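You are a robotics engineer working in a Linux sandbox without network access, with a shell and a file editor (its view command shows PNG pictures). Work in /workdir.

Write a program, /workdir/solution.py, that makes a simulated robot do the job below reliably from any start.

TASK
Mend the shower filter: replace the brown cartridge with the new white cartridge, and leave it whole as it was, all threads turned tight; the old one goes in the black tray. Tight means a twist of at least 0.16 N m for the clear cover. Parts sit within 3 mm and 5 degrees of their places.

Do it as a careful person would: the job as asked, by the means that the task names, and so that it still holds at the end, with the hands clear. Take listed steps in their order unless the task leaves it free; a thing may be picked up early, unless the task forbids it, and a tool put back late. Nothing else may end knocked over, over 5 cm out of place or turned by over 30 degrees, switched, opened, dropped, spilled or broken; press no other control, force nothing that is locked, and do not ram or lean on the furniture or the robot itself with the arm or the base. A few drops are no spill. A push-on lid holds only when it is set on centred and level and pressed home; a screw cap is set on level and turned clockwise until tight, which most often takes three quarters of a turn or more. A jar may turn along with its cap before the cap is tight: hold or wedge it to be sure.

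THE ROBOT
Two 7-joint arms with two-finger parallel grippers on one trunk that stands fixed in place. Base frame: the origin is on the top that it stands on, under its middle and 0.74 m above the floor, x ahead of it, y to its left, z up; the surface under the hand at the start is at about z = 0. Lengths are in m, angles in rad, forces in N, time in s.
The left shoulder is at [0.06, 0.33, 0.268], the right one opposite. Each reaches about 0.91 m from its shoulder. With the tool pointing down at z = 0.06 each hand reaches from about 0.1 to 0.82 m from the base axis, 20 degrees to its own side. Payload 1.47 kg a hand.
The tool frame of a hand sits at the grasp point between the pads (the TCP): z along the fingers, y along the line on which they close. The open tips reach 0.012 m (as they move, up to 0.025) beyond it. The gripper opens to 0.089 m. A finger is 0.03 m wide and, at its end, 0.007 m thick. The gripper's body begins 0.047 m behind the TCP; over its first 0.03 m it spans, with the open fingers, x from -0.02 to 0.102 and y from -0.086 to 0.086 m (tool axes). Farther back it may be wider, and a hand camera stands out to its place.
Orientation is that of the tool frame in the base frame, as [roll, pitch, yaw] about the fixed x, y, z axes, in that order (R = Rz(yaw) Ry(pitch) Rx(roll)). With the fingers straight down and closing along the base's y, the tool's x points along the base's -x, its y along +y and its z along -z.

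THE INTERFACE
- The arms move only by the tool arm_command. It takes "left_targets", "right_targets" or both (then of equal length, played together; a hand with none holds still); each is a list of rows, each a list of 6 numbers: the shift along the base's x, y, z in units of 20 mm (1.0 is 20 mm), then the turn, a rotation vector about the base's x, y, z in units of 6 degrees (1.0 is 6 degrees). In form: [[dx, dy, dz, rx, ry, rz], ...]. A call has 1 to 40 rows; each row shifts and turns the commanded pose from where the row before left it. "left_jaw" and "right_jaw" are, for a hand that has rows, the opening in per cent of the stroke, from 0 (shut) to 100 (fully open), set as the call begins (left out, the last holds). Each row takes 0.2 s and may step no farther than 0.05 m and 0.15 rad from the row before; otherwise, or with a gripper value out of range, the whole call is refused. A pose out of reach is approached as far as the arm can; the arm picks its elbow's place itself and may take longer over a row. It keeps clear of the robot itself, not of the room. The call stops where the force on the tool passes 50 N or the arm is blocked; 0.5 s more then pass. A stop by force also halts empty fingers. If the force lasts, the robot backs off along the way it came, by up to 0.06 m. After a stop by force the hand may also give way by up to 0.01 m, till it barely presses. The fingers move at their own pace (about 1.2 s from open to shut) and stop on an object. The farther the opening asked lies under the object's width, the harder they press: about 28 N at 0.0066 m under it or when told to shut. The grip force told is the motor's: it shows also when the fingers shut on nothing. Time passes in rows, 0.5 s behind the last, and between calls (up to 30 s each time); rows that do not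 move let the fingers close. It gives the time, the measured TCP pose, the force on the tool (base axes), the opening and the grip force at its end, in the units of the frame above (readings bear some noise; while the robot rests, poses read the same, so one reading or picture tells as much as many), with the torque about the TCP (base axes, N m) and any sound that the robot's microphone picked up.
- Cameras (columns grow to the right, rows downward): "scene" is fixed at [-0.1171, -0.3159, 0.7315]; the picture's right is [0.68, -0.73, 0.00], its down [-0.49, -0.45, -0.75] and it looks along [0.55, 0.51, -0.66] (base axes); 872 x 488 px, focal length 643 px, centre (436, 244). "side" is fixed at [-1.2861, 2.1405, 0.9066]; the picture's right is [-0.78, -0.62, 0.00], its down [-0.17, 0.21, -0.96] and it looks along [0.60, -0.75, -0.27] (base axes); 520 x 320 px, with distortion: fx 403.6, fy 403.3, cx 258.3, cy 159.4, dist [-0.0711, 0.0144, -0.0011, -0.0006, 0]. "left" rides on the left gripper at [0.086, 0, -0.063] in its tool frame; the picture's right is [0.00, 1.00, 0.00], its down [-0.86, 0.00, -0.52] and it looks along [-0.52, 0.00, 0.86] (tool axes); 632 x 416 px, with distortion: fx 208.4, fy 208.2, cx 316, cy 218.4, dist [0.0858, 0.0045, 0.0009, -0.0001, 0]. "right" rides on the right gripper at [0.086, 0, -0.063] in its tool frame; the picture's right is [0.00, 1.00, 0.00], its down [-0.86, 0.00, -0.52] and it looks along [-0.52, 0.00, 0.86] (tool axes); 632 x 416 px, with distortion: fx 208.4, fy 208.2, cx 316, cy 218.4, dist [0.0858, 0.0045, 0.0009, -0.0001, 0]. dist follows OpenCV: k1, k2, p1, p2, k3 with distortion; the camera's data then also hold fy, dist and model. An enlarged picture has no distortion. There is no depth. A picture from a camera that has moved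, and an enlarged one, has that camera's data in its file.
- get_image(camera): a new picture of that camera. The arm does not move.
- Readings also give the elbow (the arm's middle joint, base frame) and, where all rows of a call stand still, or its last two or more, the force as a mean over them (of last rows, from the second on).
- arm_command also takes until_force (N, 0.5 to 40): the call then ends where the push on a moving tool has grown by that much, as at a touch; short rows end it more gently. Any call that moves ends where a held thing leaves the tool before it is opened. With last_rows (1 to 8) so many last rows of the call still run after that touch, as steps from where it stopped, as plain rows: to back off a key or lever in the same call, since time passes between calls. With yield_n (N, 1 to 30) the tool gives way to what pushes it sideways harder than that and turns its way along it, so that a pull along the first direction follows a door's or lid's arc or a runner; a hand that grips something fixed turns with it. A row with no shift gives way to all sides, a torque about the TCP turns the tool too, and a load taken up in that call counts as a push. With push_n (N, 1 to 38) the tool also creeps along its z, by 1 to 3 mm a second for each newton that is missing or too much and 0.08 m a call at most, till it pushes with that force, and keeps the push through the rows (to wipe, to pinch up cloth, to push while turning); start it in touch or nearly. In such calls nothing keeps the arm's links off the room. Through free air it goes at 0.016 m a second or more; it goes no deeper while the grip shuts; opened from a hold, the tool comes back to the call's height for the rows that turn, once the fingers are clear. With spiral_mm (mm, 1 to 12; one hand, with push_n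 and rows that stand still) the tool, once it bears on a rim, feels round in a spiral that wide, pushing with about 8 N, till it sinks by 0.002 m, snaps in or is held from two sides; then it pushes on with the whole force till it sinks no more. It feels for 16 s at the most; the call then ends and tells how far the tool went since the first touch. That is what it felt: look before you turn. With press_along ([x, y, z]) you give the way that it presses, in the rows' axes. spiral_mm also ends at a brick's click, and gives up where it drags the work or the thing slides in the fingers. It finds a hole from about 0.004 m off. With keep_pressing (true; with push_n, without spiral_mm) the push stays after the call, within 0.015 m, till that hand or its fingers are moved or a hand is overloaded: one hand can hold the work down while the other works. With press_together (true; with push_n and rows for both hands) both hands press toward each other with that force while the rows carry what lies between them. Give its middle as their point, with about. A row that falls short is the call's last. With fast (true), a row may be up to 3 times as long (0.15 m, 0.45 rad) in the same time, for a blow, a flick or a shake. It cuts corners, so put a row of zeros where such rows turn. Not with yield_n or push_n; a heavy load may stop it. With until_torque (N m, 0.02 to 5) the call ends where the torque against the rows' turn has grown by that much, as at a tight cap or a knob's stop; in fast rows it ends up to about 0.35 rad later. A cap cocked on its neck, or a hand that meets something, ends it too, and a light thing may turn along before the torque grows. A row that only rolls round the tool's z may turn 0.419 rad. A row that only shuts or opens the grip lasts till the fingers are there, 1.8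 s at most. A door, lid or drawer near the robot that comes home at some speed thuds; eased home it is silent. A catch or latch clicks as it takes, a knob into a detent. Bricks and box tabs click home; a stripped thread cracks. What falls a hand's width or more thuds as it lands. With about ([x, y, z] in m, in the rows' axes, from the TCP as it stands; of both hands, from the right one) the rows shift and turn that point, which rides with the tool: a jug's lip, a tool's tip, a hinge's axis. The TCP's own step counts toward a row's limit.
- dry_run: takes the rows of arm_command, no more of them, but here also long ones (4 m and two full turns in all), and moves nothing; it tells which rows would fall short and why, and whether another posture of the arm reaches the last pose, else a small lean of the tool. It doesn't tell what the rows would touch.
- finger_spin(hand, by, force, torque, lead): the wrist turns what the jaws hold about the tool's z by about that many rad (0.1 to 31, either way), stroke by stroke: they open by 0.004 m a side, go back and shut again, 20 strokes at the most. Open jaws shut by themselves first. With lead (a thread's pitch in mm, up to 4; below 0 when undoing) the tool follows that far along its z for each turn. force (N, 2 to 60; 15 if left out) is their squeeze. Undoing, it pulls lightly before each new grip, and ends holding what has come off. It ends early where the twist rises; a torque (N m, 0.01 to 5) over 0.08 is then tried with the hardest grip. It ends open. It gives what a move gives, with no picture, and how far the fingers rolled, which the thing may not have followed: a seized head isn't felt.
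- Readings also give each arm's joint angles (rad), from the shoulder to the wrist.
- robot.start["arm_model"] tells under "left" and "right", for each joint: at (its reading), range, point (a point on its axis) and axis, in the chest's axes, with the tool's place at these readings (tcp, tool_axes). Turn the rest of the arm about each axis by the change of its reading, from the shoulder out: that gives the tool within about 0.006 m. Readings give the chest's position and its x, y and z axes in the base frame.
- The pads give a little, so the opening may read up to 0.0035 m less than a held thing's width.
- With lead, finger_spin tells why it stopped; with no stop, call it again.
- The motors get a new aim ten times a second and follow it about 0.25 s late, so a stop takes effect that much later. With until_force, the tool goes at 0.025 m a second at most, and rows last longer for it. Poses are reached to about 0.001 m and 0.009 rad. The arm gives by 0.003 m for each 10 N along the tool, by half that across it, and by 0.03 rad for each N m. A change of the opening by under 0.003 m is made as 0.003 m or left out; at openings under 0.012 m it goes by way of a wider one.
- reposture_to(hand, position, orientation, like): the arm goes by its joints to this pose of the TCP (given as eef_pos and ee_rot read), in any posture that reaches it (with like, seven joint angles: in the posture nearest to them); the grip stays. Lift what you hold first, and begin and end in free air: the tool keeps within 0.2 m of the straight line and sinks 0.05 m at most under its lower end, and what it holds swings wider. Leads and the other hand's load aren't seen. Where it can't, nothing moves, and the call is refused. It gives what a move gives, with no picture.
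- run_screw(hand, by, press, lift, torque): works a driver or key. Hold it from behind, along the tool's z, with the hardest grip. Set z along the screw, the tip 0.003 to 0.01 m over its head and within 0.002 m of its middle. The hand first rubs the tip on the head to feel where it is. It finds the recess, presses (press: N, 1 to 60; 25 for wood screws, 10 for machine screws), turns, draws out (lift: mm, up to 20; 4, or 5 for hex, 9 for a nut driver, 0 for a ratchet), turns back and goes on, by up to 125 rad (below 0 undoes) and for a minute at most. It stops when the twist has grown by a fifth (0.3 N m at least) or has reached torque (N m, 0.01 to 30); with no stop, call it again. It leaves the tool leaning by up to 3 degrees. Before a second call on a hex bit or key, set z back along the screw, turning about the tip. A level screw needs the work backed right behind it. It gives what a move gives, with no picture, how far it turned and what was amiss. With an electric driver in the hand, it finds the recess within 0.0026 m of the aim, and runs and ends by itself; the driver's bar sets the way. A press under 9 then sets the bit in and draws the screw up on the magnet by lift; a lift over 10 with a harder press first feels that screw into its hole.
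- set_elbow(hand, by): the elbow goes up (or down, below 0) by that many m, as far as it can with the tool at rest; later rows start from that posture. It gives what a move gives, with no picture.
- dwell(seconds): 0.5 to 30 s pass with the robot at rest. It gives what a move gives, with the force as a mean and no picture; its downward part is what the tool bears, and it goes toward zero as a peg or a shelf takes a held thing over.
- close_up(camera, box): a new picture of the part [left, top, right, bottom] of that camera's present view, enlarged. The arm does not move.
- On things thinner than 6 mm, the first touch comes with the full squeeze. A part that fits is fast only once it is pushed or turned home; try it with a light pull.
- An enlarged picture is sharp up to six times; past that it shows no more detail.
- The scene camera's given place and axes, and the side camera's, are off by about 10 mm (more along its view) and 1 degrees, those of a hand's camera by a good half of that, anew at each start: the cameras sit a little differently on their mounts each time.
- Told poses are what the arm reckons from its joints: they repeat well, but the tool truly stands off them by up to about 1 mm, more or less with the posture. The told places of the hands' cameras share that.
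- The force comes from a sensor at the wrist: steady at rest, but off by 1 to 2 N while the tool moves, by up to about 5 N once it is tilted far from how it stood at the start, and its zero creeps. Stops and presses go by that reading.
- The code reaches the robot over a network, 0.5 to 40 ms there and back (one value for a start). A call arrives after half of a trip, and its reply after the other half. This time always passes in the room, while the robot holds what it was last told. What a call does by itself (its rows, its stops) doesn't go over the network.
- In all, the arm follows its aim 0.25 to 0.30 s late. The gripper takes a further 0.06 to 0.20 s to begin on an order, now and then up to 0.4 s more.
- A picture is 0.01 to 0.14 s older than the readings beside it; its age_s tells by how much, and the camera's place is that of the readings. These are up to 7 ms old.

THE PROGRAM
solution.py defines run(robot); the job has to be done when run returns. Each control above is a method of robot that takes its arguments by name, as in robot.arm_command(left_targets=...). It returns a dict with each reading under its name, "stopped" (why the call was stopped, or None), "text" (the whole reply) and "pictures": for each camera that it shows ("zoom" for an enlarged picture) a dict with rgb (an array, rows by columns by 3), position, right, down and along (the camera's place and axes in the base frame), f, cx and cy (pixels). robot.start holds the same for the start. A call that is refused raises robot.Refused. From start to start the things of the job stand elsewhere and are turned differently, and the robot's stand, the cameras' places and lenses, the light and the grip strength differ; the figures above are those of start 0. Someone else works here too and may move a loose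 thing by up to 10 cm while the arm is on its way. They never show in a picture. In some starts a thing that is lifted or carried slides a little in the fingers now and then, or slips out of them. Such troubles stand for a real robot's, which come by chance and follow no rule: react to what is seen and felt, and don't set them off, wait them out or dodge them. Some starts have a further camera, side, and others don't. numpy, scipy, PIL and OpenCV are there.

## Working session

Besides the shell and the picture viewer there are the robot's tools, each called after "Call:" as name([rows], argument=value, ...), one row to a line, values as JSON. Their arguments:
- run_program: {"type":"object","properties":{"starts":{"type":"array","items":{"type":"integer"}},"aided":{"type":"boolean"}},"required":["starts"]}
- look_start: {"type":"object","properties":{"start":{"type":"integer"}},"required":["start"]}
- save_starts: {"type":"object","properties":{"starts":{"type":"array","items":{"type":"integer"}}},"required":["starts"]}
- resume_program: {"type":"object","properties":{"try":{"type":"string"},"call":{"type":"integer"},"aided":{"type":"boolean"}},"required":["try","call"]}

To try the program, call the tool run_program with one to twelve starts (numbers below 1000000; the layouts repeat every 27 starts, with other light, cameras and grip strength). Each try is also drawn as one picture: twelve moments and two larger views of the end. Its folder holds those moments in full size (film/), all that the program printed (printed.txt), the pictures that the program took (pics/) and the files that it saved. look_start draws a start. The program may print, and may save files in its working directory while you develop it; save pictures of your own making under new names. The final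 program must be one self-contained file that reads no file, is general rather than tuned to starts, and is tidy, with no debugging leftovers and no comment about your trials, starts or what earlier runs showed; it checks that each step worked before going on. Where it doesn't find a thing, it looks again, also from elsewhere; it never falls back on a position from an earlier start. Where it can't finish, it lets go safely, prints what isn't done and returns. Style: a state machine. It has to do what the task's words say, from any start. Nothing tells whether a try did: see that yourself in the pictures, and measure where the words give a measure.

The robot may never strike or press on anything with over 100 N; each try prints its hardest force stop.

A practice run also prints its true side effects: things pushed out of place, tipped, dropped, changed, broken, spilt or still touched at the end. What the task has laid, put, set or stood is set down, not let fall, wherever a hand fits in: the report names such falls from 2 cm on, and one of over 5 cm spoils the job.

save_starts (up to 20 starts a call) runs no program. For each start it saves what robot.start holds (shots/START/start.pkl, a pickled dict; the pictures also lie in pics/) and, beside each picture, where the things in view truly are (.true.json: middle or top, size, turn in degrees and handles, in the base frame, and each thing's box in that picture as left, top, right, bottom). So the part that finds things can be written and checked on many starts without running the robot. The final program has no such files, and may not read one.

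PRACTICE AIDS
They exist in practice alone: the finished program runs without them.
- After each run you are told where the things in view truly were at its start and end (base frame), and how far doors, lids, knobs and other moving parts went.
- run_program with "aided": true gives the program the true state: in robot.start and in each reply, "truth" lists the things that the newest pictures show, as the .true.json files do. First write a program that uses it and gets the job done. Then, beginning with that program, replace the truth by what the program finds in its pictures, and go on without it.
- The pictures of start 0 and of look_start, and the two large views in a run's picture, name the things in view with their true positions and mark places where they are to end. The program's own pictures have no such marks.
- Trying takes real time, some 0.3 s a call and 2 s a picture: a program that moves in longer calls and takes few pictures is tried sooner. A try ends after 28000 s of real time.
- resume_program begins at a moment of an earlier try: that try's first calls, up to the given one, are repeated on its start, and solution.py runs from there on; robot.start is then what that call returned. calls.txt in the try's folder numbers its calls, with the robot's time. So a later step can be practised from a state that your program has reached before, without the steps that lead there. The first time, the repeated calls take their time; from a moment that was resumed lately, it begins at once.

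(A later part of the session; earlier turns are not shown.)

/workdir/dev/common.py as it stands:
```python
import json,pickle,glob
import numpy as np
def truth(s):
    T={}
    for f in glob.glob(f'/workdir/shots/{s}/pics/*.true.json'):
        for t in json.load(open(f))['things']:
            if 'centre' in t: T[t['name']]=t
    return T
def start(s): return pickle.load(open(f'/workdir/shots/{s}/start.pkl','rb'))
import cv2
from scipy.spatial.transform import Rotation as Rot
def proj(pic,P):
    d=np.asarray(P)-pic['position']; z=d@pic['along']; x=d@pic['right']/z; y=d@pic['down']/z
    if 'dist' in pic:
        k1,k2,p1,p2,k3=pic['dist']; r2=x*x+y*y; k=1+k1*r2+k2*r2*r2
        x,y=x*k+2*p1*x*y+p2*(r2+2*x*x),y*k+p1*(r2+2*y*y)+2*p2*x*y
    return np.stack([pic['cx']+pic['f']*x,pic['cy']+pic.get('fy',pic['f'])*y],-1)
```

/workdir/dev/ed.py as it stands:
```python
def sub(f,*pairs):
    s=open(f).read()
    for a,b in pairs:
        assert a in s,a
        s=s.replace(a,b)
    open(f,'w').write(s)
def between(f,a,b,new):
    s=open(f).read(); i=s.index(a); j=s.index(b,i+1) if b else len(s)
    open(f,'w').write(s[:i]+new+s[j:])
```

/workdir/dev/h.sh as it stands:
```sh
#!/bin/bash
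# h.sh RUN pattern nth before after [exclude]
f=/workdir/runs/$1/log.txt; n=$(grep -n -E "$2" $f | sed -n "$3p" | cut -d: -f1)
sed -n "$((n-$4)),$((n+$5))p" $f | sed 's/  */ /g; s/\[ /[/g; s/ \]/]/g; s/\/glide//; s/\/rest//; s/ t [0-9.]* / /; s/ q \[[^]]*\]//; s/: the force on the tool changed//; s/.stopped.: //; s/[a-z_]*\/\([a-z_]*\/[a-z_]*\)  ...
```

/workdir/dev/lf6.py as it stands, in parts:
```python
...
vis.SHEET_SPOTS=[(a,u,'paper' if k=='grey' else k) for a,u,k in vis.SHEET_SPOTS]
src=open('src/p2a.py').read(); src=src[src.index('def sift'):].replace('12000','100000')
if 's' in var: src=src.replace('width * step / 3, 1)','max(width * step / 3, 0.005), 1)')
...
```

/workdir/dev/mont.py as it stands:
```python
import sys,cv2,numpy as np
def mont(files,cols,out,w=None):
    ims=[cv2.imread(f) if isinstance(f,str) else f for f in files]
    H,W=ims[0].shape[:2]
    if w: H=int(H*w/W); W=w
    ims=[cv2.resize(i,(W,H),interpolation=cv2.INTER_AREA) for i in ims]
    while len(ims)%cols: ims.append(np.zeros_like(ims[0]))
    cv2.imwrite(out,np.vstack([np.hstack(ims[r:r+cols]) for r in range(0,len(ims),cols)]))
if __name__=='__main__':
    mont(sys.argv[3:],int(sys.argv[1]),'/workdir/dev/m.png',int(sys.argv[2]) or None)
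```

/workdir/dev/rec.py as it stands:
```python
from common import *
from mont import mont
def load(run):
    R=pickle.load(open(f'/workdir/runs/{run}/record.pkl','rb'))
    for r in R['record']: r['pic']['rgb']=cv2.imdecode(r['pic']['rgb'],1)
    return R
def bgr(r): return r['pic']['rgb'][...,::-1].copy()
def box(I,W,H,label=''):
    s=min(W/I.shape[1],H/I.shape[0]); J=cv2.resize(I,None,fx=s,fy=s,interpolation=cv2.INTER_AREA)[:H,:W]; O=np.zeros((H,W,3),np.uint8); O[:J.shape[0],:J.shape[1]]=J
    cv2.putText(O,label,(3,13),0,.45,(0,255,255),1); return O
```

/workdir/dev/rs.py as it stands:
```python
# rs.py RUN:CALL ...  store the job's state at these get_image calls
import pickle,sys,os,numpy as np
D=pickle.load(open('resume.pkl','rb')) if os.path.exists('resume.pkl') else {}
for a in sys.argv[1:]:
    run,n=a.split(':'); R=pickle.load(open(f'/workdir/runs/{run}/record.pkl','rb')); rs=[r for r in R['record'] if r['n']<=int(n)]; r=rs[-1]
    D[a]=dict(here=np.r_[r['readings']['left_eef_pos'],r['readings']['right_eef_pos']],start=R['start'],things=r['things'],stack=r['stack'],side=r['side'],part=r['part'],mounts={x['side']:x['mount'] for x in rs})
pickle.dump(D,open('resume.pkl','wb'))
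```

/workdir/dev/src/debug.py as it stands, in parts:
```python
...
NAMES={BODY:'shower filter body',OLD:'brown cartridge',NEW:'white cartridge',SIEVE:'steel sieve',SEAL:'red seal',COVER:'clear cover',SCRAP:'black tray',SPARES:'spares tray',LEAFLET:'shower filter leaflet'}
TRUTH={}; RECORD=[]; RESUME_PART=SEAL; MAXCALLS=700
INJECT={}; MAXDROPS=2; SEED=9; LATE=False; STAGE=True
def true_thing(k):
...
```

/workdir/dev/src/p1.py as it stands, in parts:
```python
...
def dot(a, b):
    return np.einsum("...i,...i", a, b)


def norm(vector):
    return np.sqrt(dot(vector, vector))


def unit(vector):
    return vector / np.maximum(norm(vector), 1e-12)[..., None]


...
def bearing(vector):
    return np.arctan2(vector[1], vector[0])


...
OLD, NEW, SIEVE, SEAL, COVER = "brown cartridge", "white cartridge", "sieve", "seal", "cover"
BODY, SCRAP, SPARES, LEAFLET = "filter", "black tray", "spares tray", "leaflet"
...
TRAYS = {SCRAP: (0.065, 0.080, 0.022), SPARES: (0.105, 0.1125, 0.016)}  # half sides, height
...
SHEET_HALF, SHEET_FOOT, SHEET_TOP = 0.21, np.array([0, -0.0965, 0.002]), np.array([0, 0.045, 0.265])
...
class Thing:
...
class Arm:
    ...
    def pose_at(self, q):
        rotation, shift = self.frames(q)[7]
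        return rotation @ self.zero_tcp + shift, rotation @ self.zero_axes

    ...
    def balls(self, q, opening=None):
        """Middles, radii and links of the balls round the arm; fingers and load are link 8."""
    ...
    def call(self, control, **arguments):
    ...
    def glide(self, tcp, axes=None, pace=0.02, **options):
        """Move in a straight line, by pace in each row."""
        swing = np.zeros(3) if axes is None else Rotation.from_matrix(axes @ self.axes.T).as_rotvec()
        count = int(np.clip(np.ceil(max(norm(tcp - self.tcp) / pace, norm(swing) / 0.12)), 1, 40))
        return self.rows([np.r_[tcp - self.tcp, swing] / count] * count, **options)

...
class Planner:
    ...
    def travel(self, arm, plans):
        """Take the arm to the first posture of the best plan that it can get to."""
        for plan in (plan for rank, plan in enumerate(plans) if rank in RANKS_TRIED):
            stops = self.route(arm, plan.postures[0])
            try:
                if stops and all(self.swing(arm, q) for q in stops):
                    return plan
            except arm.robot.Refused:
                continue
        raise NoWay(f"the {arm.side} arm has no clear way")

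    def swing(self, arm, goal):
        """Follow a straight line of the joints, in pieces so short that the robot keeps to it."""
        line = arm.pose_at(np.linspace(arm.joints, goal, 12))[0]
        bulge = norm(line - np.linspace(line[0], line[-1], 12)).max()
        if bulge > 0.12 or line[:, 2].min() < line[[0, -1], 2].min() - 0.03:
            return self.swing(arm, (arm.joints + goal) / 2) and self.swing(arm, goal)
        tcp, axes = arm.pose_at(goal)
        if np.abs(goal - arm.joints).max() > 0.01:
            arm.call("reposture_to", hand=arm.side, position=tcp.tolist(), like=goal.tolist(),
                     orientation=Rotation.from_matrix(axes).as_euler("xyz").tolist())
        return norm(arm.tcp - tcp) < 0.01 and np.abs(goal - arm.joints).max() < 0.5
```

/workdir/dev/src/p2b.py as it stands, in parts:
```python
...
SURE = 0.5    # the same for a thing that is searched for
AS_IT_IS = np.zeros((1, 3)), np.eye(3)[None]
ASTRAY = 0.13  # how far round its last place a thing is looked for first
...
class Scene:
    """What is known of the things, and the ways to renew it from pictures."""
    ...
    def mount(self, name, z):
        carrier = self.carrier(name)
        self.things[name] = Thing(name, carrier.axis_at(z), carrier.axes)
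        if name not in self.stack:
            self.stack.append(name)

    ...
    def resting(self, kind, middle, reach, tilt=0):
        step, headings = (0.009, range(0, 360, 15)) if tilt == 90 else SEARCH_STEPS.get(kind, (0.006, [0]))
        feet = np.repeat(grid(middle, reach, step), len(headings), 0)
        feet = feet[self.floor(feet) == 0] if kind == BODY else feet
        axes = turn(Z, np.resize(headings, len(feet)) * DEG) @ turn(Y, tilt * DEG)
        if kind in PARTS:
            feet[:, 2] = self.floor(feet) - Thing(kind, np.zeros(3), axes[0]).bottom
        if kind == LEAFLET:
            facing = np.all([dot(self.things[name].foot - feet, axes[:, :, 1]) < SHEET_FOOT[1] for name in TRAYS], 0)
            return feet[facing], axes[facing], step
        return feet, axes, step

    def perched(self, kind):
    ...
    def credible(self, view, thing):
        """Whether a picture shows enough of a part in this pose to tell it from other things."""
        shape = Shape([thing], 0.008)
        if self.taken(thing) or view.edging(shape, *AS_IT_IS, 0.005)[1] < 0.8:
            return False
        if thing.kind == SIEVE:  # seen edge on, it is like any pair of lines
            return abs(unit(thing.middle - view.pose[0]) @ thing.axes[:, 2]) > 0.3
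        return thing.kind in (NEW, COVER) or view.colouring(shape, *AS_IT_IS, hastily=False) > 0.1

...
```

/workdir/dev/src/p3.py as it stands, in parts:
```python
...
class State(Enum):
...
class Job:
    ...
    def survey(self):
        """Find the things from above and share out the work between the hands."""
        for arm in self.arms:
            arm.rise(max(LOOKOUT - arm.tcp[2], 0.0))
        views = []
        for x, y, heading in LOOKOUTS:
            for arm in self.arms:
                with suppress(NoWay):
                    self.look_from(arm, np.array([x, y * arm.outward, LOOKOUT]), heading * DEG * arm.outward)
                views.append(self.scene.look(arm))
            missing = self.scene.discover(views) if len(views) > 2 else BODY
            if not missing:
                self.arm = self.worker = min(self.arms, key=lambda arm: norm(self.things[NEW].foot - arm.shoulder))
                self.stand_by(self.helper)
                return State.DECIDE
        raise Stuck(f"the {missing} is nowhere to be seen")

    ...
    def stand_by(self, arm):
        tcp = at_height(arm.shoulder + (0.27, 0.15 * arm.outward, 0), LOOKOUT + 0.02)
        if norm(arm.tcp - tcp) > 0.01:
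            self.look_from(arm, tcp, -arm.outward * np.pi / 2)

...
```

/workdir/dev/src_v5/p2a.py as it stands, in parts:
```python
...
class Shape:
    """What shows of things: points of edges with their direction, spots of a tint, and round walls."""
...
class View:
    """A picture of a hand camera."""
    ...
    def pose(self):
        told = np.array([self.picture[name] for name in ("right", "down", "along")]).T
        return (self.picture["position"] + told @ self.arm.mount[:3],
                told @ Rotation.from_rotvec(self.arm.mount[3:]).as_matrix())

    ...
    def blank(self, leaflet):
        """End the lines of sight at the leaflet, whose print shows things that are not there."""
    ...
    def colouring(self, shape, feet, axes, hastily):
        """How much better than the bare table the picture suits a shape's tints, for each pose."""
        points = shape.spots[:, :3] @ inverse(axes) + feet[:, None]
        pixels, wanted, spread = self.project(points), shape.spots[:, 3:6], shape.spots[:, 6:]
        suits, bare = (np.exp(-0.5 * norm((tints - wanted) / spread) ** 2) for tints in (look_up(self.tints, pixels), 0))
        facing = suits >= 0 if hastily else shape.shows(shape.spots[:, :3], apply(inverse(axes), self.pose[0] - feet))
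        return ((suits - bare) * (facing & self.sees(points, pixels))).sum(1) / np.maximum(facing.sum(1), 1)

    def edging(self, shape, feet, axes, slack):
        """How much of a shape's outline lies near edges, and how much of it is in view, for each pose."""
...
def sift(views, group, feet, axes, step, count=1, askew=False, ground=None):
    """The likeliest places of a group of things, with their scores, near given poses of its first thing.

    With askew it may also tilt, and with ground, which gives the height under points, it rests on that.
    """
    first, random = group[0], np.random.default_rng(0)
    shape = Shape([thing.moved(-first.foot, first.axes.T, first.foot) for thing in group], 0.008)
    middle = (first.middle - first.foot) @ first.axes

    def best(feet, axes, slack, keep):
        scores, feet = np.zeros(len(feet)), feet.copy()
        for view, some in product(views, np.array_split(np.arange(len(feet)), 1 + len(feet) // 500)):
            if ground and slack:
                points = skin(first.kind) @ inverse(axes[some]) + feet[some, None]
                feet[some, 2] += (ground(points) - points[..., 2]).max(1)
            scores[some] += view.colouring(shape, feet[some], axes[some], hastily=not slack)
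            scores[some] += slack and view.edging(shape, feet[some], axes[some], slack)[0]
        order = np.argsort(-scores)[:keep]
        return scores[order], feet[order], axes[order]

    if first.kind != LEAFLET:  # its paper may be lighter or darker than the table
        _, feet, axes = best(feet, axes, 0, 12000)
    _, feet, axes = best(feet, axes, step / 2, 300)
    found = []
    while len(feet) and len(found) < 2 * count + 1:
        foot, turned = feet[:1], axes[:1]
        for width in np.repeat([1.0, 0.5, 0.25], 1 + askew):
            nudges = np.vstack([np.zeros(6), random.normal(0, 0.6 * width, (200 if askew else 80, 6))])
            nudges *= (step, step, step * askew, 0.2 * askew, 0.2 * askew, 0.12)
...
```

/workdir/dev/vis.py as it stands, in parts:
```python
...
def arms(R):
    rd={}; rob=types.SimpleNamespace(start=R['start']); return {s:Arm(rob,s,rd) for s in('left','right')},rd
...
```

```bash
cd /workdir/dev && ./h.sh 064_start8118 "STATE pick seal" 1 0 22; ./h.sh 064_start8120 "STAGED" 2 8 75 "close_up|get_image" | cut -c1-90; cat l2.py
```

```text
STATE pick seal left cpu 72
 #199 approach/travel/swing l [0.1629 0.138 0.1713] F [-0.5 -0.2 -0.3] Mz -0.01 w 0.0889 0.0 {'unlike': array([-0.11, 0.03, 0.09, 0.01, 0.04, -0.04, -
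 #200 spread/jaw l [0.1625 0.1383 0.1717] F [-0.2 -0.1 -0.3] Mz -0.02 w 0.0411 0.0 
 V sight fit 0.78 seal e[-0. -0.5 -0.4] tilt 90/90 
 #203 grasp/feel l [0.1625 0.1382 0.0312] F [-0.1 0.3 0.3] Mz -0.04 w 0.0411 0.1 
 #204 grip/jaw l [0.1624 0.1381 0.0313] F [-0.4 0.1 0.5] Mz -0.03 w 0.0213 27.1 
 #205 lift/rise l [0.1623 0.1384 0.0469] F [-0.2 -0.2 -0.4] Mz 0.0 w 0.0213 26.8 
 #206 lift/rise l [0.1625 0.1382 0.1814] F [-0.3 -0.1 -0.5] Mz -0.03 w 0.0213 26.3 
 T red seal [0.171, 0.146, 0.163] 130.0 90
 V inspect fit 0.76 0.77 seal e[0.4 -0.8 1.3] tilt 90/90 load [0.0055 0.0004 0.023] [-0.8646 -0.0025 -0.5025]
STATE park seal left cpu 73
 REFUSED reposture_to it found no way there; nothing moved [0.8728063224480364, -0.37019028288241945, 0.12162205009997212, 2.5666753910226707, -0.0001
 REFUSED reposture_to it found no way there; nothing moved [0.9839999736876043, -0.3054233770509335, 0.04590510545082064, 2.5133429147779354, -0.00017
 REFUSED reposture_to it found no way there; nothing moved [1.1925313411045735, -0.34262570405487613, -0.10379281056890508, 2.5442981452363513, -0.000
 REFUSED reposture_to it found no way there; nothing moved [1.5912410548619575, -0.6190708477081017, -0.40628084566397366, 2.7110575272579545, -0.3732
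 REFUSED reposture_to it found no way there; nothing moved [-0.16678124176313075, -0.782200471355693, 1.0535167429159633, 2.5431907934985527, 0.359892
 REFUSED reposture_to it found no way there; nothing moved [2.2066808215468336, -1.0481639187393679, -0.8332894463097649, 2.7449155614795444, -0.83819
 REFUSED reposture_to it found no way there; nothing moved [0.41587184091978585, -0.943765752847593, 0.7570961881837506, 2.8556521527751877, -0.000241
 REFUSED reposture_to it found no way there; nothing moved [2.0343137898640187, -0.9416141761581984, -0.8435333823182412, 2.733905282297423, -0.314642
park: the left arm has no clear way
 #245 release/jaw l [0.4439 -0.0747 0.0331] F [0.3 0.6 -0.9] Mz 0.0 w 0.0535 0.0 
 #246 release/rise l [0.4436 -0.0754 0.1758] F [0.1 0.7 -1.2] Mz -0.03 w 0.0535 0.0 
 #247 view_from_above/travel/swing l [0.4432 -0.0751 0.2261] F [-0.2 0.8 -1.] Mz -0.06 w 0
 #248 view_from_above/travel/swing l [0.4529 -0.0528 0.1752] F [-0.3 0. -0.5] Mz -0.01 w 0
 T steel sieve [0.454, -0.053, 0.02] 160.0 90
 V sight fit 0.80 sieve e[0.1 -0.6 -0.2] tilt 90/90 
STAGED 90
decide: the sieve is staged
STATE recover sieve left cpu 58
STATE search sieve left cpu 58
 #251 search/travel/swing l [0.4533 -0.0535 0.2199] F [-0.2 -0.2 -0.4] Mz 0.0 w 0.0535 0.1
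 #252 spread/jaw l [0.4535 -0.0536 0.2202] F [0. -0.1 -0.5] Mz 0.0 w 0.0888 0.0 
 V sift 8281 0.29 0.24 0.20 sieve e[6.3 5.3 -15.] tilt 0/90
 V sight fit 0.29 sieve e[7.5 7. -15.] tilt 0/90 
 V sight fit 0.22 sieve e[-5.7 -15.4 -15.] tilt 0/90 
 V sift 89304 0.52 0.52 0.49 sieve e[135.3 55.7 0.] tilt 90/90
 V sift 8281 0.30 0.27 0.19 sieve e[-3. -8.5 -15.] tilt 180/90
 V sight fit 0.20 sieve e[-5.2 -15.3 -15.] tilt 180/90 
 V sight fit 0.27 sieve e[7.5 6.6 -15.] tilt 180/90 
 V sift 8281 0.33 0.30 0.25 sieve e[-1.4 -6.3 -8.1] tilt 21/90
 V sight fit 0.25 sieve e[-1.5 -5.6 -6.2] tilt 23/90 
 V sight fit 0.28 sieve e[7. 4.9 -14.8] tilt 9/90 
 V sift 89304 0.72 0.71 0.70 sieve e[56.8 100.1 0.2] tilt 85/90
 V sift 10 0.24 0.24 0.21 sieve e[-38.4 157. 71.5] tilt 13/90
 V sift 100000 0.38 0.37 0.31 sieve e[-21.4 143.4 32.5] tilt 102/90
 #260 search/travel/swing l [0.4537 -0.0541 0.2197] F [-0.1 0. -0.3] Mz -0.01 w 0.0888 0.1
 V sift 8281 0.30 0.26 0.19 sieve e[5. 3.2 -15.] tilt 0/90
 V sight fit 0.26 sieve e[5. 3.6 -15.] tilt 0/90 
 V sift 89304 0.59 0.57 0.55 sieve e[125.8 82.3 0.] tilt 90/90
 V sift 8281 0.30 0.27 0.21 sieve e[4.6 3.2 -15.] tilt 180/90
 V sight fit 0.25 sieve e[5.2 3.9 -15.] tilt 180/90 
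 V sift 8281 0.44 0.31 0.30 sieve e[64.4 79.9 -6.5] tilt 27/90
 V sight fit 0.28 sieve e[67.3 78. 3.3] tilt 29/90 
 V sight fit 0.35 sieve e[5.7 4.4 -16.1] tilt 4/90 
 V sift 89304 0.90 0.89 0.84 sieve e[96.4 65.7 0.6] tilt 80/90
 V sift 10 -0.03 -0.03 -0.23 sieve e[-40.3 163.4 78.4] tilt 11/90
 V sift 100000 0.85 0.84 0.83 sieve e[3.9 203.7 57.9] tilt 120/90
 #266 search/travel/swing l [0.4197 -0.0002 0.2196] F [0. 0.1 0.] Mz 0.0 w 0.0888 0.1 
 V sift 8281 0.34 0.31 0.27 sieve e[71.2 79.8 -15.] tilt 0/90
 V sight fit 0.27 sieve e[5.4 5.8 -15.] tilt 0/90 
 V sift 89304 0.54 0.40 0.40 sieve e[62.6 66.9 0.] tilt 90/90
 V sift 8281 0.35 0.35 0.26 sieve e[1.3 5.3 -15.] tilt 180/90
 V sight fit 0.26 sieve e[2. 6.1 -15.] tilt 180/90 
 V sift 8281 0.46 0.44 0.43 sieve e[64.6 80.3 -8.4] tilt 20/90
 V sight fit 0.16 sieve e[66.9 78.6 -8.7] tilt 21/90 
 V sight fit 0.33 sieve e[2.3 6.1 -7.6] tilt 22/90 
 V sight fit 0.25 sieve e[41.6 116.1 -2.9] tilt 46/90 
 V sift 89304 0.82 0.54 0.50 sieve e[47.7 120.3 -0.5] tilt 57/90
 V sift 10 -0.08 -0.21 -0.32 sieve e[-42.4 160.5 90.1] tilt 2/90
 V sift 100000 0.86 0.84 0.83 sieve e[13.2 222.7 37.5] tilt 58/90
 #273 search/travel/swing l [0.4197 -0.2104 0.2194] F [0. -0.2 -0.4] Mz -0.01 w 0.0888 0.1
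 V sift 8281 0.38 0.28 0.27 sieve e[-0.4 9. -15.] tilt 0/90
 V sight fit 0.26 sieve e[3.6 13.4 -15.] tilt 0/90 
 V sight fit 0.27 sieve e[7.4 9.8 -15.] tilt 0/90 
 V sight fit 0.27 sieve e[3. 13.1 -15.] tilt 0/90 
 V sift 89304 0.41 0.37 0.27 sieve e[-240.7 -138.4 0.] tilt 90/90
 V sight fit 0.22 sieve e[73.2 51.2 0.] tilt 90/90 
 V sift 8281 0.41 0.28 0.26 sieve e[0.4 12.4 -15.] tilt 180/90
from rec import *
import sys
R=load(sys.argv[1]); N={r['n']:r for r in R['record']}
mont([box(bgr(N[int(i)]),632,416,str(i)) for i in sys.argv[2:]],min(3,len(sys.argv)-2),'m.png')
```

```bash
cd /workdir/runs && grep -c REFUSED 049*/log.txt 05[0146]*/log.txt 06*/log.txt | grep -v ":0"; grep -E "#206|#199" 064_start8118/log.txt | cut -c1-170; cd ../dev; cat vis.py | head -40; cat rec.py
```

```text
049_start5418/log.txt:1
050_start5402/log.txt:1
050_start5420/log.txt:2
051_start5430/log.txt:4
054_start5460/log.txt:7
054_start5472/log.txt:1
054_start5504/log.txt:4
064_start8118/log.txt:62
064_start8120/log.txt:3
064_start8122/log.txt:1
  #199 approach/go_over/travel/swing l t 326.9 [0.1629 0.138  0.1713] F [-0.5 -0.2 -0.3] Mz -0.01 w 0.0889 0.0 q [ 1.9 -0.7 -0.4  2.8 -0.6  1.5  2.6] {'unlike': array([-0
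  #206 pick/lift/rise/glide l t 341.3 [0.1625 0.1382 0.1814] F [-0.3 -0.1 -0.5] Mz -0.03 w 0.0213 26.3 q [ 1.9 -0.7 -0.4  2.7 -0.6  1.5  2.6] 
from rec import *
import types,os,time,sys
np.set_printoptions(precision=4,suppress=True,linewidth=200)
for f in ('p1','p2a','p2b'):
    if os.path.exists(f'/workdir/dev/src/{f}.py'): exec(compile(open(f'/workdir/dev/src/{f}.py').read(),f'/workdir/dev/src/{f}.py','exec'))
def tt(r,k):
    t=r['truth'][k]; c=np.array(t['centre'])
    if k in PARTS: return Thing(k,at_height(c,np.mean(t['foot_top_z'])-PARTS[k].height/2))
    return Thing(k,at_height(c,0),turn(Z,t['yaw']*DEG))
def arms(R):
    rd={}; rob=types.SimpleNamespace(start=R['start']); return {s:Arm(rob,s,rd) for s in('left','right')},rd
def draw(v,things,I=None,col=(0,255,0),k=1,step=0.002):
    I=v.picture['rgb'][...,::-1].copy() if I is None else I
    if k!=1 and I.shape[1]<700: I=cv2.resize(I,None,fx=k,fy=k,interpolation=cv2.INTER_CUBIC)
    px,n,sh=v.trace(Shape(things,step))[:3]
    for p in px[sh]: cv2.circle(I,tuple(int(x) for x in np.rint(((p+.5)*k-.5)*16)),14,col,-1,cv2.LINE_AA,4)
    return I
def six(g,x):
    about=g[0].foot+g[0].axes[:,2]*0.03
    return [t.moved(x[:3],Rotation.from_rotvec(x[3:6]).as_matrix(),about) for t in g]
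RUNS=['015_start0']+['017_start%d'%s for s in (13,19,22)]+['020_start%d'%s for s in (3,5,10,101)]
def subject(r):
    """names of what a recorded zoom was aimed at"""
    if r['who'][-1]=='inspect': return [r['load'][0]]
    best=None
    for n,(f,a) in r['things'].items():
        if n in r['stack'] or n==LEAFLET: continue
        c=f+Z*(0.04 if n==BODY else PARTS[n].height/2 if n in PARTS else 0)
        d=np.linalg.norm(proj(r['pic'],c)-(316,208))
        if best is None or d<best[0]: best=(d,n)
    n=best[1]
    return [n] if n!=BODY else [BODY,COVER] if COVER in r['stack'] else [BODY]+r['stack']
def zooms(runs=RUNS,zoom=True):
    M=pickle.load(open('mounts.pkl','rb'))
    for run in runs:
        R=load(run); A,rd=arms(R)
        for i,r in enumerate(R['record']):
            if r['zoom']!=zoom or (run,r['side']) not in M: continue
            rd.update(r['readings']); a=A[r['side']]; a.mount=M[run,r['side']]; a.load=r['load'] and Thing(*r['load'])
            yield run,i,r,a
from common import *
from mont import mont
def load(run):
    R=pickle.load(open(f'/workdir/runs/{run}/record.pkl','rb'))
    for r in R['record']: r['pic']['rgb']=cv2.imdecode(r['pic']['rgb'],1)
    return R
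def bgr(r): return r['pic']['rgb'][...,::-1].copy()
def box(I,W,H,label=''):
    s=min(W/I.shape[1],H/I.shape[0]); J=cv2.resize(I,None,fx=s,fy=s,interpolation=cv2.INTER_AREA)[:H,:W]; O=np.zeros((H,W,3),np.uint8); O[:J.shape[0],:J.shape[1]]=J
    cv2.putText(O,label,(3,13),0,.45,(0,255,255),1); return O
```

View /workdir/runs/064_start8118/film.png

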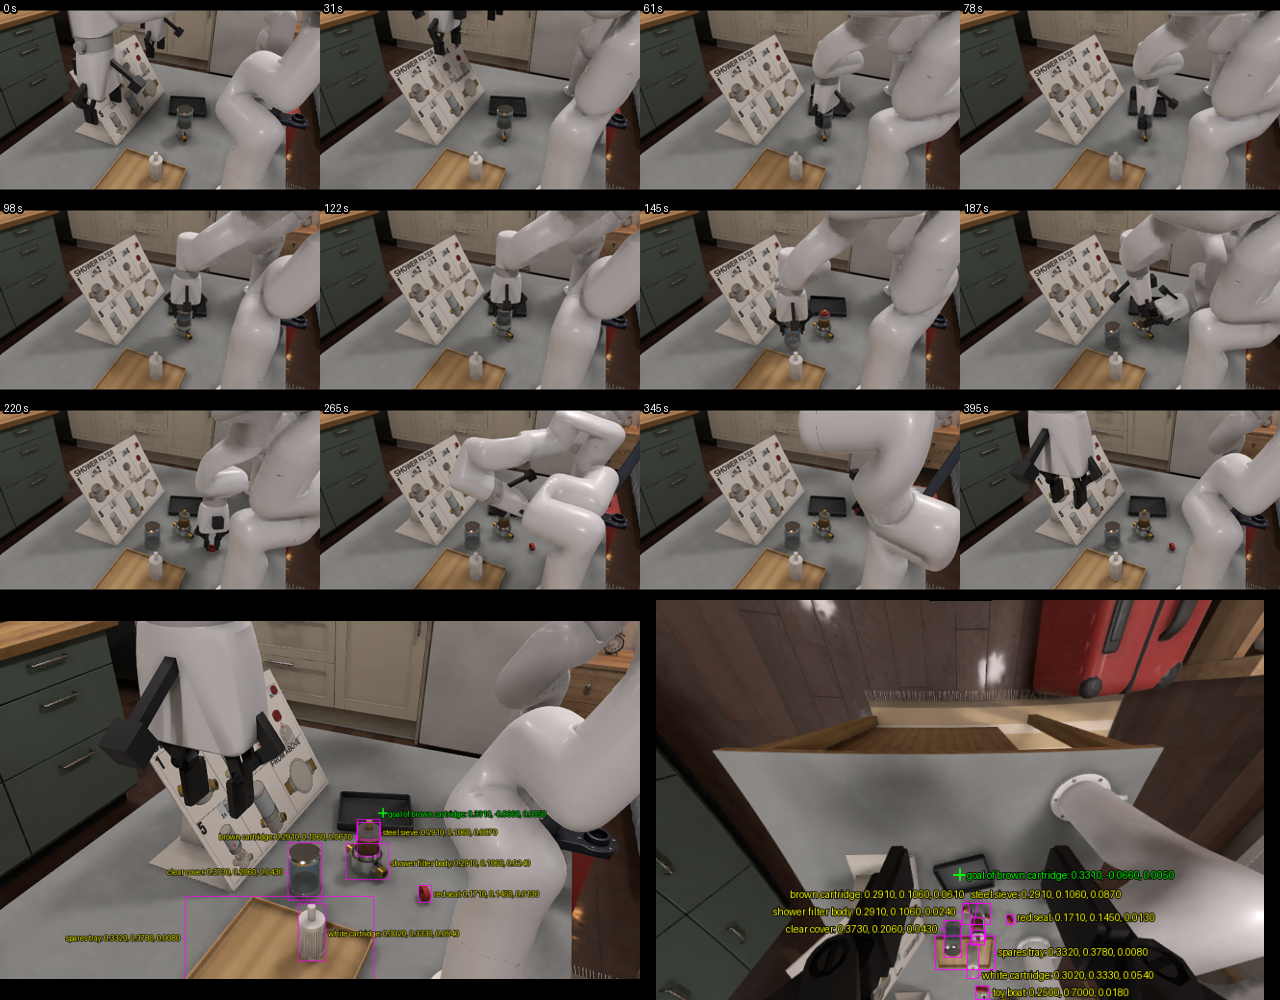

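```bash
cd /workdir/dev && python3 - <<'E'
from ed import *
sub('src/p1.py',
("""            try:
                if stops and all(self.swing(arm, q) for q in stops):
                    return plan
            except arm.robot.Refused:
                continue
""","""            if stops and all(self.swing(arm, q) for q in stops):
                return plan
"""),
("""        tcp, axes = arm.pose_at(goal)
        if np.abs(goal - arm.joints).max() > 0.01:
            arm.call("reposture_to", hand=arm.side, position=tcp.tolist(), like=goal.tolist(),
                     orientation=Rotation.from_matrix(axes).as_euler("xyz").tolist())
""","""        (tcp, axes), way = arm.pose_at(goal), goal - arm.joints
        try:
            if np.abs(way).max() > 0.01:
                arm.call("reposture_to", hand=arm.side, position=tcp.tolist(), like=goal.tolist(),
                         orientation=Rotation.from_matrix(axes).as_euler("xyz").tolist())
        except arm.robot.Refused:  # then the next move sets out from a little farther on
            arm.glide(*arm.pose_at(arm.joints + way * min(0.15 / norm(way), 1)), pace=0.01)
"""))
E
cat > w4.py <<'E'
from vis import *
for run in ('064_start8120','064_start8123'):
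    R=load(run); A,rd=arms(R); n=0
    for r in R['record']:
        rd.update(r['readings'])
        if r['zoom'] or 'seek' not in r['who'] or r['part']!=SIEVE: continue
        a=A[r['side']]; a.mount=r['mount']; S=Scene(list(A.values())); S.things.update({k:Thing(k,*v) for k,v in r['things'].items()}); S.stack+=r['stack']
        v=View(a,r['pic'],np.vstack([np.column_stack(x.balls(x.joints)[:2]) for x in A.values()])); v.blank(S.things[LEAFLET])
        t=S.things[SIEVE]; sh=Shape([t],.008)
        if np.abs((t.foot-v.pose[0])[:2]).max()>.27: continue
        feet,axes,step=S.resting(SIEVE,v.pose[0],.27,90); ok=np.abs(dot(unit(feet-v.pose[0]),axes[:,:,2]))>0.35
        res=sift([v],[t],feet[ok],axes[ok],step,count=3)
        print(run[-4:],r['n'],'cal',a.mount.any(),'face %.2f'%abs(unit(t.middle-v.pose[0])@t.axes[:,2]),'true col %.2f edge %.2f share %.2f'%(v.colouring(sh,*AS_IT_IS,hastily=False)[0],*np.ravel(v.edging(sh,*AS_IT_IS,.001))),[('%.2f'%s,int(1000*norm(g[0].middle-t.middle))) for s,g in res])
E
python3 w4.py
```

```text
8120 253 cal True face 0.31 true col -0.11 edge 0.34 share 1.00 [('0.11', 268), ('0.11', 200), ('0.11', 210)]
8120 261 cal True face 0.13 true col -0.05 edge 0.32 share 1.00 [('0.36', 120), ('0.34', 106), ('0.32', 184)]
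8120 267 cal True face 0.04 true col -0.07 edge 0.29 share 1.00 [('0.36', 156), ('0.32', 126), ('0.32', 104)]
8120 274 cal True face 0.64 true col -0.10 edge 0.64 share 1.00 [('0.29', 97), ('0.18', 270), ('0.12', 279)]
8120 289 cal False face 0.30 true col 0.00 edge 0.00 share 0.00 [('0.19', 252), ('0.18', 250), ('0.17', 274)]
8120 291 cal False face 0.31 true col -0.16 edge 0.07 share 1.00 [('0.31', 6), ('0.21', 169), ('0.21', 432)]
8120 321 cal True face 0.55 true col 0.00 edge 0.00 share 0.00 [('0.20', 449), ('0.20', 451), ('0.17', 448)]
8120 374 cal True face 0.02 true col -0.02 edge 0.42 share 1.00 [('0.39', 102), ('0.38', 101), ('0.23', 120)]
8120 380 cal True face 0.27 true col -0.06 edge 0.30 share 1.00 [('0.42', 142), ('0.09', 273), ('0.09', 274)]
8120 386 cal True face 0.03 true col -0.05 edge 0.30 share 1.00 [('0.40', 130), ('0.36', 134), ('0.34', 325)]
8120 393 cal True face 0.63 true col -0.11 edge 0.66 share 1.00 [('0.11', 282), ('0.11', 288), ('0.10', 166)]
8120 404 cal False face 0.30 true col 0.00 edge 0.00 share 0.00 [('0.17', 274), ('0.14', 275), ('0.13', 235)]
8120 406 cal False face 0.32 true col -0.12 edge 0.07 share 1.00 [('0.24', 455), ('0.23', 483), ('0.22', 425)]
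8120 433 cal True face 0.54 true col 0.00 edge 0.00 share 0.00 [('0.20', 302), ('0.20', 455), ('0.19', 453)]
8123 214 cal True face 0.32 true col -0.79 edge 0.52 share 1.00 [('0.32', 149), ('0.30', 143), ('0.30', 156)]
8123 225 cal True face 0.11 true col -0.73 edge 0.50 share 1.00 [('0.37', 157), ('0.36', 157), ('0.28', 133)]
8123 233 cal True face 0.15 true col -0.80 edge 0.44 share 1.00 [('0.31', 154), ('0.29', 155), ('0.28', 147)]
8123 242 cal True face 0.07 true col -0.40 edge 0.33 share 1.00 [('0.33', 194), ('0.32', 198), ('0.29', 261)]
8123 252 cal True face 0.14 true col -0.11 edge 0.08 share 0.29 [('0.30', 326), ('0.30', 325), ('0.28', 332)]
8123 261 cal True face 0.64 true col -0.80 edge 0.43 share 1.00 [('0.27', 256), ('0.25', 263), ('0.24', 263)]
8123 298 cal True face 0.58 true col 0.00 edge 0.00 share 0.00 [('0.35', 520), ('0.33', 423), ('0.32', 420)]
8123 363 cal False face 0.27 true col -0.80 edge -0.05 share 1.00 [('0.37', 208), ('0.35', 207), ('0.30', 261)]
8123 372 cal False face 0.27 true col -0.49 edge -0.07 share 1.00 [('0.30', 125), ('0.30', 127), ('0.28', 133)]
8123 381 cal False face 0.16 true col -0.12 edge -0.08 share 1.00 [('0.38', 158), ('0.30', 151), ('0.30', 155)]
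8123 392 cal False face 0.08 true col -0.73 edge 0.33 share 1.00 [('0.41', 319), ('0.39', 319), ('0.34', 196)]
8123 401 cal False face 0.15 true col -0.04 edge 0.03 share 0.42 [('0.27', 336), ('0.26', 369), ('0.26', 336)]
8123 405 cal False face 0.62 true col -0.67 edge 0.12 share 1.00 [('0.33', 257), ('0.32', 266), ('0.32', 267)]
8123 442 cal True face 0.58 true col 0.00 edge 0.00 share 0.00 [('0.39', 522), ('0.30', 427), ('0.29', 402)]
```

```bash
cd /workdir/dev && python3 - <<'E'
from ed import *
sub('src/p2a.py',
("    middle = (first.middle - first.foot) @ first.axes\n",
 "    middle = (first.middle - first.foot) @ first.axes\n    mirrors = first.kind == SIEVE and np.abs(axes[:, 2, 2]).max() < 0.5  # on its rim, it takes the tint of the floor\n"),
("            scores[some] += view.colouring(shape","            scores[some] += 0 if mirrors else view.colouring(shape"),
("    if first.kind != LEAFLET:  # its paper may be lighter or darker than the table","    if first.kind != LEAFLET and not mirrors:  # paper may be lighter or darker than the table"))
sub('src/p2b.py',
("        if kind == LEAFLET:\n            facing = np.all([dot(self.things[name].foot - feet, axes[:, :, 1]) < SHEET_FOOT[1] for name in TRAYS], 0)\n            return feet[facing], axes[facing], step\n        return feet, axes, step\n",
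 """        facing = slice(None)
        if kind == LEAFLET:
            facing = np.all([dot(self.things[name].foot - feet, axes[:, :, 1]) < SHEET_FOOT[1] for name in TRAYS], 0)
        elif kind == SIEVE and tilt == 90:
            facing = np.abs(dot(unit(feet - middle), axes[:, :, 2])) > EDGE_ON
        return feet[facing], axes[facing], step
"""),
("        if thing.kind == SIEVE:  # seen edge on, it is like any pair of lines\n            return abs(unit(thing.middle - view.pose[0]) @ thing.axes[:, 2]) > 0.3","        if thing.kind == SIEVE:\n            return abs(unit(thing.middle - view.pose[0]) @ thing.axes[:, 2]) > EDGE_ON"),
("AS_IT_IS = np","EDGE_ON = 0.3  # a sieve that shows less of its face is like any pair of lines\nAS_IT_IS = np"))
sub('w4.py',("; ok=np.abs(dot(unit(feet-v.pose[0]),axes[:,:,2]))>0.35","; ok=slice(None); t0=time.time()\n        if abs(unit(t.middle-v.pose[0])@t.axes[:,2])<.3: continue"),("for s,g in res])","for s,g in res],'%.1fs'%(time.time()-t0))"))
E
python3 w4.py
```

```text
8120 253 cal True face 0.31 true col -0.11 edge 0.34 share 1.00 [('0.36', 222), ('0.35', 222), ('0.31', 227)] 0.8s
8120 274 cal True face 0.64 true col -0.10 edge 0.64 share 1.00 [('0.66', 1), ('0.63', 1), ('0.42', 0)] 0.8s
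8120 289 cal False face 0.30 true col 0.00 edge 0.00 share 0.00 [('0.24', 427), ('0.23', 427), ('0.15', 411)] 0.8s
8120 291 cal False face 0.31 true col -0.16 edge 0.07 share 1.00 [('0.35', 5), ('0.32', 157), ('0.29', 284)] 0.8s
8120 321 cal True face 0.55 true col 0.00 edge 0.00 share 0.00 [('0.30', 158), ('0.28', 159), ('0.27', 168)] 0.8s
8120 393 cal True face 0.63 true col -0.11 edge 0.66 share 1.00 [('0.67', 0), ('0.66', 0), ('0.44', 1)] 0.9s
8120 404 cal False face 0.30 true col 0.00 edge 0.00 share 0.00 [('0.19', 429), ('0.17', 413), ('0.16', 424)] 0.7s
8120 406 cal False face 0.32 true col -0.12 edge 0.07 share 1.00 [('0.34', 484), ('0.29', 485), ('0.27', 282)] 0.8s
8120 433 cal True face 0.54 true col 0.00 edge 0.00 share 0.00 [('0.33', 198), ('0.29', 152), ('0.28', 159)] 0.7s
8123 214 cal True face 0.32 true col -0.79 edge 0.52 share 1.00 [('0.50', 0), ('0.39', 283), ('0.30', 150)] 1.0s
8123 261 cal True face 0.64 true col -0.80 edge 0.43 share 1.00 [('0.59', 1), ('0.46', 3), ('0.44', 3)] 0.8s
8123 298 cal True face 0.58 true col 0.00 edge 0.00 share 0.00 [('0.38', 489), ('0.36', 478), ('0.36', 477)] 1.0s
8123 405 cal False face 0.62 true col -0.67 edge 0.12 share 1.00 [('0.56', 5), ('0.53', 5), ('0.40', 6)] 0.9s
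8123 442 cal True face 0.58 true col 0.00 edge 0.00 share 0.00 [('0.37', 481), ('0.37', 481), ('0.36', 541)] 1.0s
```

```bash
cd /workdir/dev && sed -i 's/STAGE=True/STAGE=False/; s/MAXCALLS=700/MAXCALLS=0/' src/debug.py && n=$(grep -E "seek.*get_image" ../runs/064_start8118/log.txt | tail -1 | sed 's/ *#\([0-9]*\).*/\1/'); echo $n; python3 rs.py 064_start8120:253 064_start8123:214 064_start8118:201; ./build.sh debug; sed -n '253p' ../runs/064_start8120/calls.txt; sed -n '214p' ../runs/064_start8123/calls.txt; sed -n '199,204p' ../runs/064_start8118/calls.txt; grep -n REFUSED ../runs/064_start8120/log.txt | cut -c1-20; grep -n "#253" ../runs/064_start8120/log.txt | cut -c1-20
```

```text
189
2120 /workdir/solution.py
253 413.0 s get_image
214 366.0 s get_image
199 326.9 s reposture_to
200 328.2 s arm_command
201 328.2 s get_image
202 328.3 s close_up
203 336.1 s arm_command
204 337.4 s arm_command
190:  REFUSED repost
191:  REFUSED repost
194:  REFUSED repost
412:  #253 search/se
```

Call:
resume_program(try="064_start8120", call=253, aided=true)

```text
start 8120: the program ran to its end; ended at 1092 s after 549 calls; force stops 0; side effects: none; picture: runs/065_start8120/film.png
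truly, at the start (base frame, m): shower filter body middle [0.404, 0.112, 0.024], turned -82.0 degrees; white cartridge middle [0.288, 0.306, 0.054], turned -87.0 degrees; steel sieve middle [0.404, 0.112, 0.087], turned -82.0 degrees; red seal middle [0.404, 0.112, 0.097], turned -82.0 degrees; clear cover middle [0.404, 0.112, 0.078], turned -82.0 degrees; brown cartridge middle [0.404, 0.112, 0.061], turned -82.0 degrees; black tray top [0.297, -0.062, 0.005], turned -98.0 degrees; black tray middle [0.297, -0.062, 0.011], turned -98.0 degrees; shower filter leaflet middle [0.587, 0.226, 0.133], turned -85.0 degrees; spares tray middle [0.316, 0.352, 0.008], turned -87.0 degrees
truly, at the end (base frame, m): shower filter body middle [0.417, 0.102, 0.024], turned -83.0 degrees; white cartridge middle [0.417, 0.102, 0.061], turned 0.0 degrees; steel sieve middle [0.417, 0.102, 0.087], turned 10.0 degrees; red seal middle [0.418, 0.101, 0.097], turned 53.0 degrees; clear cover middle [0.417, 0.102, 0.078], turned 38.0 degrees; brown cartridge middle [0.302, -0.063, 0.054], turned -106.0 degrees; black tray top [0.297, -0.062, 0.005], turned -98.0 degrees; shower filter leaflet middle [0.587, 0.226, 0.133], turned -85.0 degrees; black tray middle [0.297, -0.062, 0.011], turned -98.0 degrees; spares tray middle [0.316, 0.352, 0.008], turned -87.0 degrees
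search: the sieve is nowhere to be seen
Traceback (most recent call last):
TypeError: unsupported operand type(s) for -: 'NoneType' and 'float'
SUMMARY calls 549 pictures 264 setbacks {('SEARCH', 'sieve'): 1} cpu 148
```

Call:
resume_program(try="064_start8123", call=214, aided=true)

```text
start 8123: the program ran to its end; ended at 1067 s after 567 calls; force stops 0; side effects: none; picture: runs/066_start8123/film.png
truly, at the start (base frame, m): shower filter body middle [0.503, 0.093, 0.024], turned 64.0 degrees; white cartridge middle [0.468, -0.084, 0.054], turned 83.0 degrees; steel sieve middle [0.503, 0.093, 0.087], turned 64.0 degrees; red seal middle [0.503, 0.093, 0.097], turned 64.0 degrees; clear cover middle [0.503, 0.093, 0.078], turned 64.0 degrees; brown cartridge middle [0.503, 0.093, 0.061], turned 64.0 degrees; black tray top [0.487, 0.317, 0.005], turned 58.0 degrees; shower filter leaflet middle [0.181, 0.025, 0.133], turned 91.0 degrees; spares tray middle [0.433, -0.125, 0.008], turned 83.0 degrees; black tray middle [0.487, 0.317, 0.011], turned 58.0 degrees
truly, at the end (base frame, m): shower filter body middle [0.512, 0.103, 0.024], turned 114.0 degrees; white cartridge middle [0.513, 0.103, 0.061], turned 102.0 degrees; steel sieve middle [0.513, 0.104, 0.087], turned -124.0 degrees; red seal middle [0.513, 0.104, 0.097], turned -170.0 degrees; clear cover middle [0.512, 0.103, 0.078], turned -156.0 degrees; brown cartridge middle [0.488, 0.317, 0.054], turned 154.0 degrees; black tray top [0.487, 0.317, 0.005], turned 58.0 degrees; folding card middle [0.163, -0.69, 0.132], turned 90.0 degrees; toy boat middle [0.5, -0.45, 0.018], turned 160.0 degrees; black tray middle [0.487, 0.317, 0.011], turned 58.0 degrees
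Done: the cartridge is replaced and the cover tightened with at least 0.20 N m.
SUMMARY calls 567 pictures 207 setbacks {} cpu 83
```

Call:
resume_program(try="064_start8118", call=201, aided=true)

```text
start 8118: the program ran to its end; ended at 862 s after 400 calls; force stops 0; side effects: none; picture: runs/067_start8118/film.png
truly, at the start (base frame, m): shower filter body middle [0.288, 0.112, 0.024], turned -66.0 degrees; white cartridge middle [0.302, 0.333, 0.054], turned -91.0 degrees; steel sieve middle [0.288, 0.112, 0.087], turned -66.0 degrees; red seal middle [0.288, 0.112, 0.097], turned -66.0 degrees; clear cover middle [0.288, 0.112, 0.078], turned -66.0 degrees; brown cartridge middle [0.288, 0.112, 0.061], turned -66.0 degrees; black tray top [0.331, -0.066, 0.005], turned -72.0 degrees; shower filter leaflet middle [0.576, 0.057, 0.133], turned -91.0 degrees; black tray middle [0.331, -0.066, 0.011], turned -72.0 degrees; spares tray middle [0.332, 0.378, 0.008], turned -91.0 degrees; toy boat middle [0.25, 0.7, 0.018], turned -20.0 degrees
truly, at the end (base frame, m): shower filter body middle [0.294, 0.101, 0.024], turned -78.0 degrees; white cartridge middle [0.294, 0.1, 0.061], turned 170.0 degrees; steel sieve middle [0.294, 0.1, 0.087], turned -122.0 degrees; red seal middle [0.294, 0.1, 0.097], turned 6.0 degrees; clear cover middle [0.294, 0.101, 0.078], turned 55.0 degrees; brown cartridge middle [0.331, -0.062, 0.054], turned 156.0 degrees; black tray top [0.331, -0.066, 0.005], turned -72.0 degrees; black tray middle [0.331, -0.066, 0.011], turned -72.0 degrees; shower filter leaflet middle [0.576, 0.057, 0.133], turned -91.0 degrees; spares tray middle [0.332, 0.378, 0.008], turned -91.0 degrees
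Traceback (most recent call last):
TypeError: unsupported operand type(s) for -: 'NoneType' and 'float'
SUMMARY calls 392 pictures 97 setbacks {} cpu 44
```

```bash
cd /workdir/runs; for r in 06[567]_*; do echo $r refused $(grep -c REFUSED $r/log.txt); grep -E "^STA" $r/log.txt | head -12| awk '{printf "%s | ", ($1=="STATE")?$2" "$3:$0}'; echo; done
```

```text
065_start8120 refused 0
survey sieve | search sieve | recover sieve | search sieve | pick sieve | park sieve | pull brown | discard brown | pick white | fit white | press white | pick sieve | 
066_start8123 refused 0
survey sieve | search sieve | pick sieve | park sieve | pull brown | park brown | calibrate brown | pick brown | discard brown | pick white | fit white | press white | 
067_start8118 refused 8
survey seal | search seal | pick seal | park seal | pick sieve | park sieve | pull brown | discard brown | pick white | fit white | press white | pick sieve | 
```

```bash
cd /workdir/dev; grep -A14 Traceback ../runs/067_start8118/log.txt | tail -6 | cut -c1-150; for r in 065_start8120 066_start8123 067_start8118; do echo $r calibrations $(grep -c "STATE calibrate" ../runs/$r/log.txt); done; grep -n "facing" src/p3.py; ./h.sh 067_start8118 "REFUSED" 1 2 22 | cut -c1-100
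```

```text
  File "solution.py", line 1671, in check
    return State.ALIGN if abs(self.turn_back()) > 15 * DEG and self.visits[State.ALIGN] < 2 else State.FINISH
                              ~~~~~~~~~~~~~~^^
  File "solution.py", line 1390, in turn_back
    return likely + wrap(2 * (self.facing - bearing(self.things[BODY].axes[:, 0]) - likely)) / 2
                              ~~~~~~~~~~~~^~~~~~~~~~~~~~~~~~~~~~~~~~~~~~~~~~~~~~~
065_start8120 calibrations 0
066_start8123 calibrations 1
067_start8118 calibrations 0
134:        self.facing = None   # the heading of the filter's ports before the work
181:        return likely + wrap(2 * (self.facing - bearing(self.things[BODY].axes[:, 0]) - likely)) / 2
254:        if self.facing is None:
256:            self.facing = np.median(headings)
 V inspect fit 0.75 0.75 seal e[0.1 -0.4 1.4] tilt 90/90 load [0.0056 0.0003 0.0231] [-0.8627 -0.001
STATE park seal left cpu 14
 REFUSED reposture_to it found no way there; nothing moved [0.8739660385873234, -0.3702979240204376,
 #47 travel/swing l [0.1645 0.1421 0.1821] F [-0.3 -0.5 -0.3] Mz 0.0 w 0.0213 26.4 
 REFUSED reposture_to it found no way there; nothing moved [0.9852567335801031, -0.30554157396795334
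 #48 travel/swing l [0.1669 0.1458 0.1835] F [0.2 -0.1 -0.4] Mz 0.01 w 0.0213 27.6 
 REFUSED reposture_to it found no way there; nothing moved [1.1937145421928914, -0.34277177676093257
 #49 travel/swing l [0.1657 0.149 0.1843] F [-0.6 -0.2 -0.5] Mz -0.05 w 0.0213 26.8 
 REFUSED reposture_to it found no way there; nothing moved [1.5915280792408895, -0.6193732560086427,
 #50 travel/swing l [0.1672 0.1542 0.1835] F [-0.3 -0.6 0.3] Mz 0.01 w 0.0213 26.0 
 REFUSED reposture_to it found no way there; nothing moved [-0.16615748176515804, -0.781982627956410
 #51 travel/swing l [0.1685 0.1586 0.1901] F [-0.2 -0.1 -0.4] Mz -0.02 w 0.0213 27.1 
 REFUSED reposture_to it found no way there; nothing moved [0.12792437912659338, -0.6298112879766831
 #52 travel/swing l [0.1695 0.1687 0.1912] F [0.3 -0.7 -0.3] Mz 0.04 w 0.0213 27.0 
 REFUSED reposture_to it found no way there; nothing moved [1.0029416993204199, -0.7552777383360485,
 #53 travel/swing l [0.1697 0.1805 0.1862] F [-0.5 -0.5 -0.5] Mz -0.04 w 0.0213 27.2 
 #54 travel/swing l [0.1646 0.139 0.1775] F [-0.5 -0.2 0.] Mz -0.05 w 0.0213 27.1 
 T red seal [0.159, 0.149, 0.16] 16.0 156
 V inspect fit 0.76 0.76 seal e[-0. -0.7 -0.4] tilt 24/156 load [0.006 0.0003 0.0234] [-0.8635 -0.00
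 #57 set_down/settle l [0.176 0.1182 0.1778] F [-0.2 -0.1 -0.5] Mz -0.03 w 0.0213 27.0 
 #58 set_down/feel l [0.1762 0.1186 0.0416] F [-0.2 -0.2 -0.2] Mz -0.03 w 0.0213 27.5 
 #59 set_down/feel l [0.1765 0.1178 0.0291] F [-0.1 -0.4 0.2] Mz -0.03 w 0.0213 27.1 {'row 8 ( '}
 #60 set_down/feel l [0.1765 0.1178 0.0291] F [-0.5 -0.3 0.4] Mz -0.07 w 0.0213 27.3 {'row 2 ( '}
```

```bash
cd /workdir/dev && python3 - <<'E'
from ed import *
sub('src/p3.py',
("        self.facing = None   # the heading","        self.facing = 0.0    # the heading"),
("                self.stand_by(self.helper)\n                return State.DECIDE\n","                self.facing = bearing(self.things[BODY].axes[:, 0])\n                self.stand_by(self.helper)\n                return State.DECIDE\n"),
("        if self.facing is None:\n","        if not self.visits[State.LOOSEN]:\n"))
sub('src/debug.py',("INJECT={}; MAXDROPS=2; SEED=9","INJECT={SIEVE:.15,SEAL:.1}; MAXDROPS=2; SEED=10"))
E
./build.sh debug; rm -rf src_v6; cp -r src src_v6
```

```text
2121 /workdir/solution.py
```

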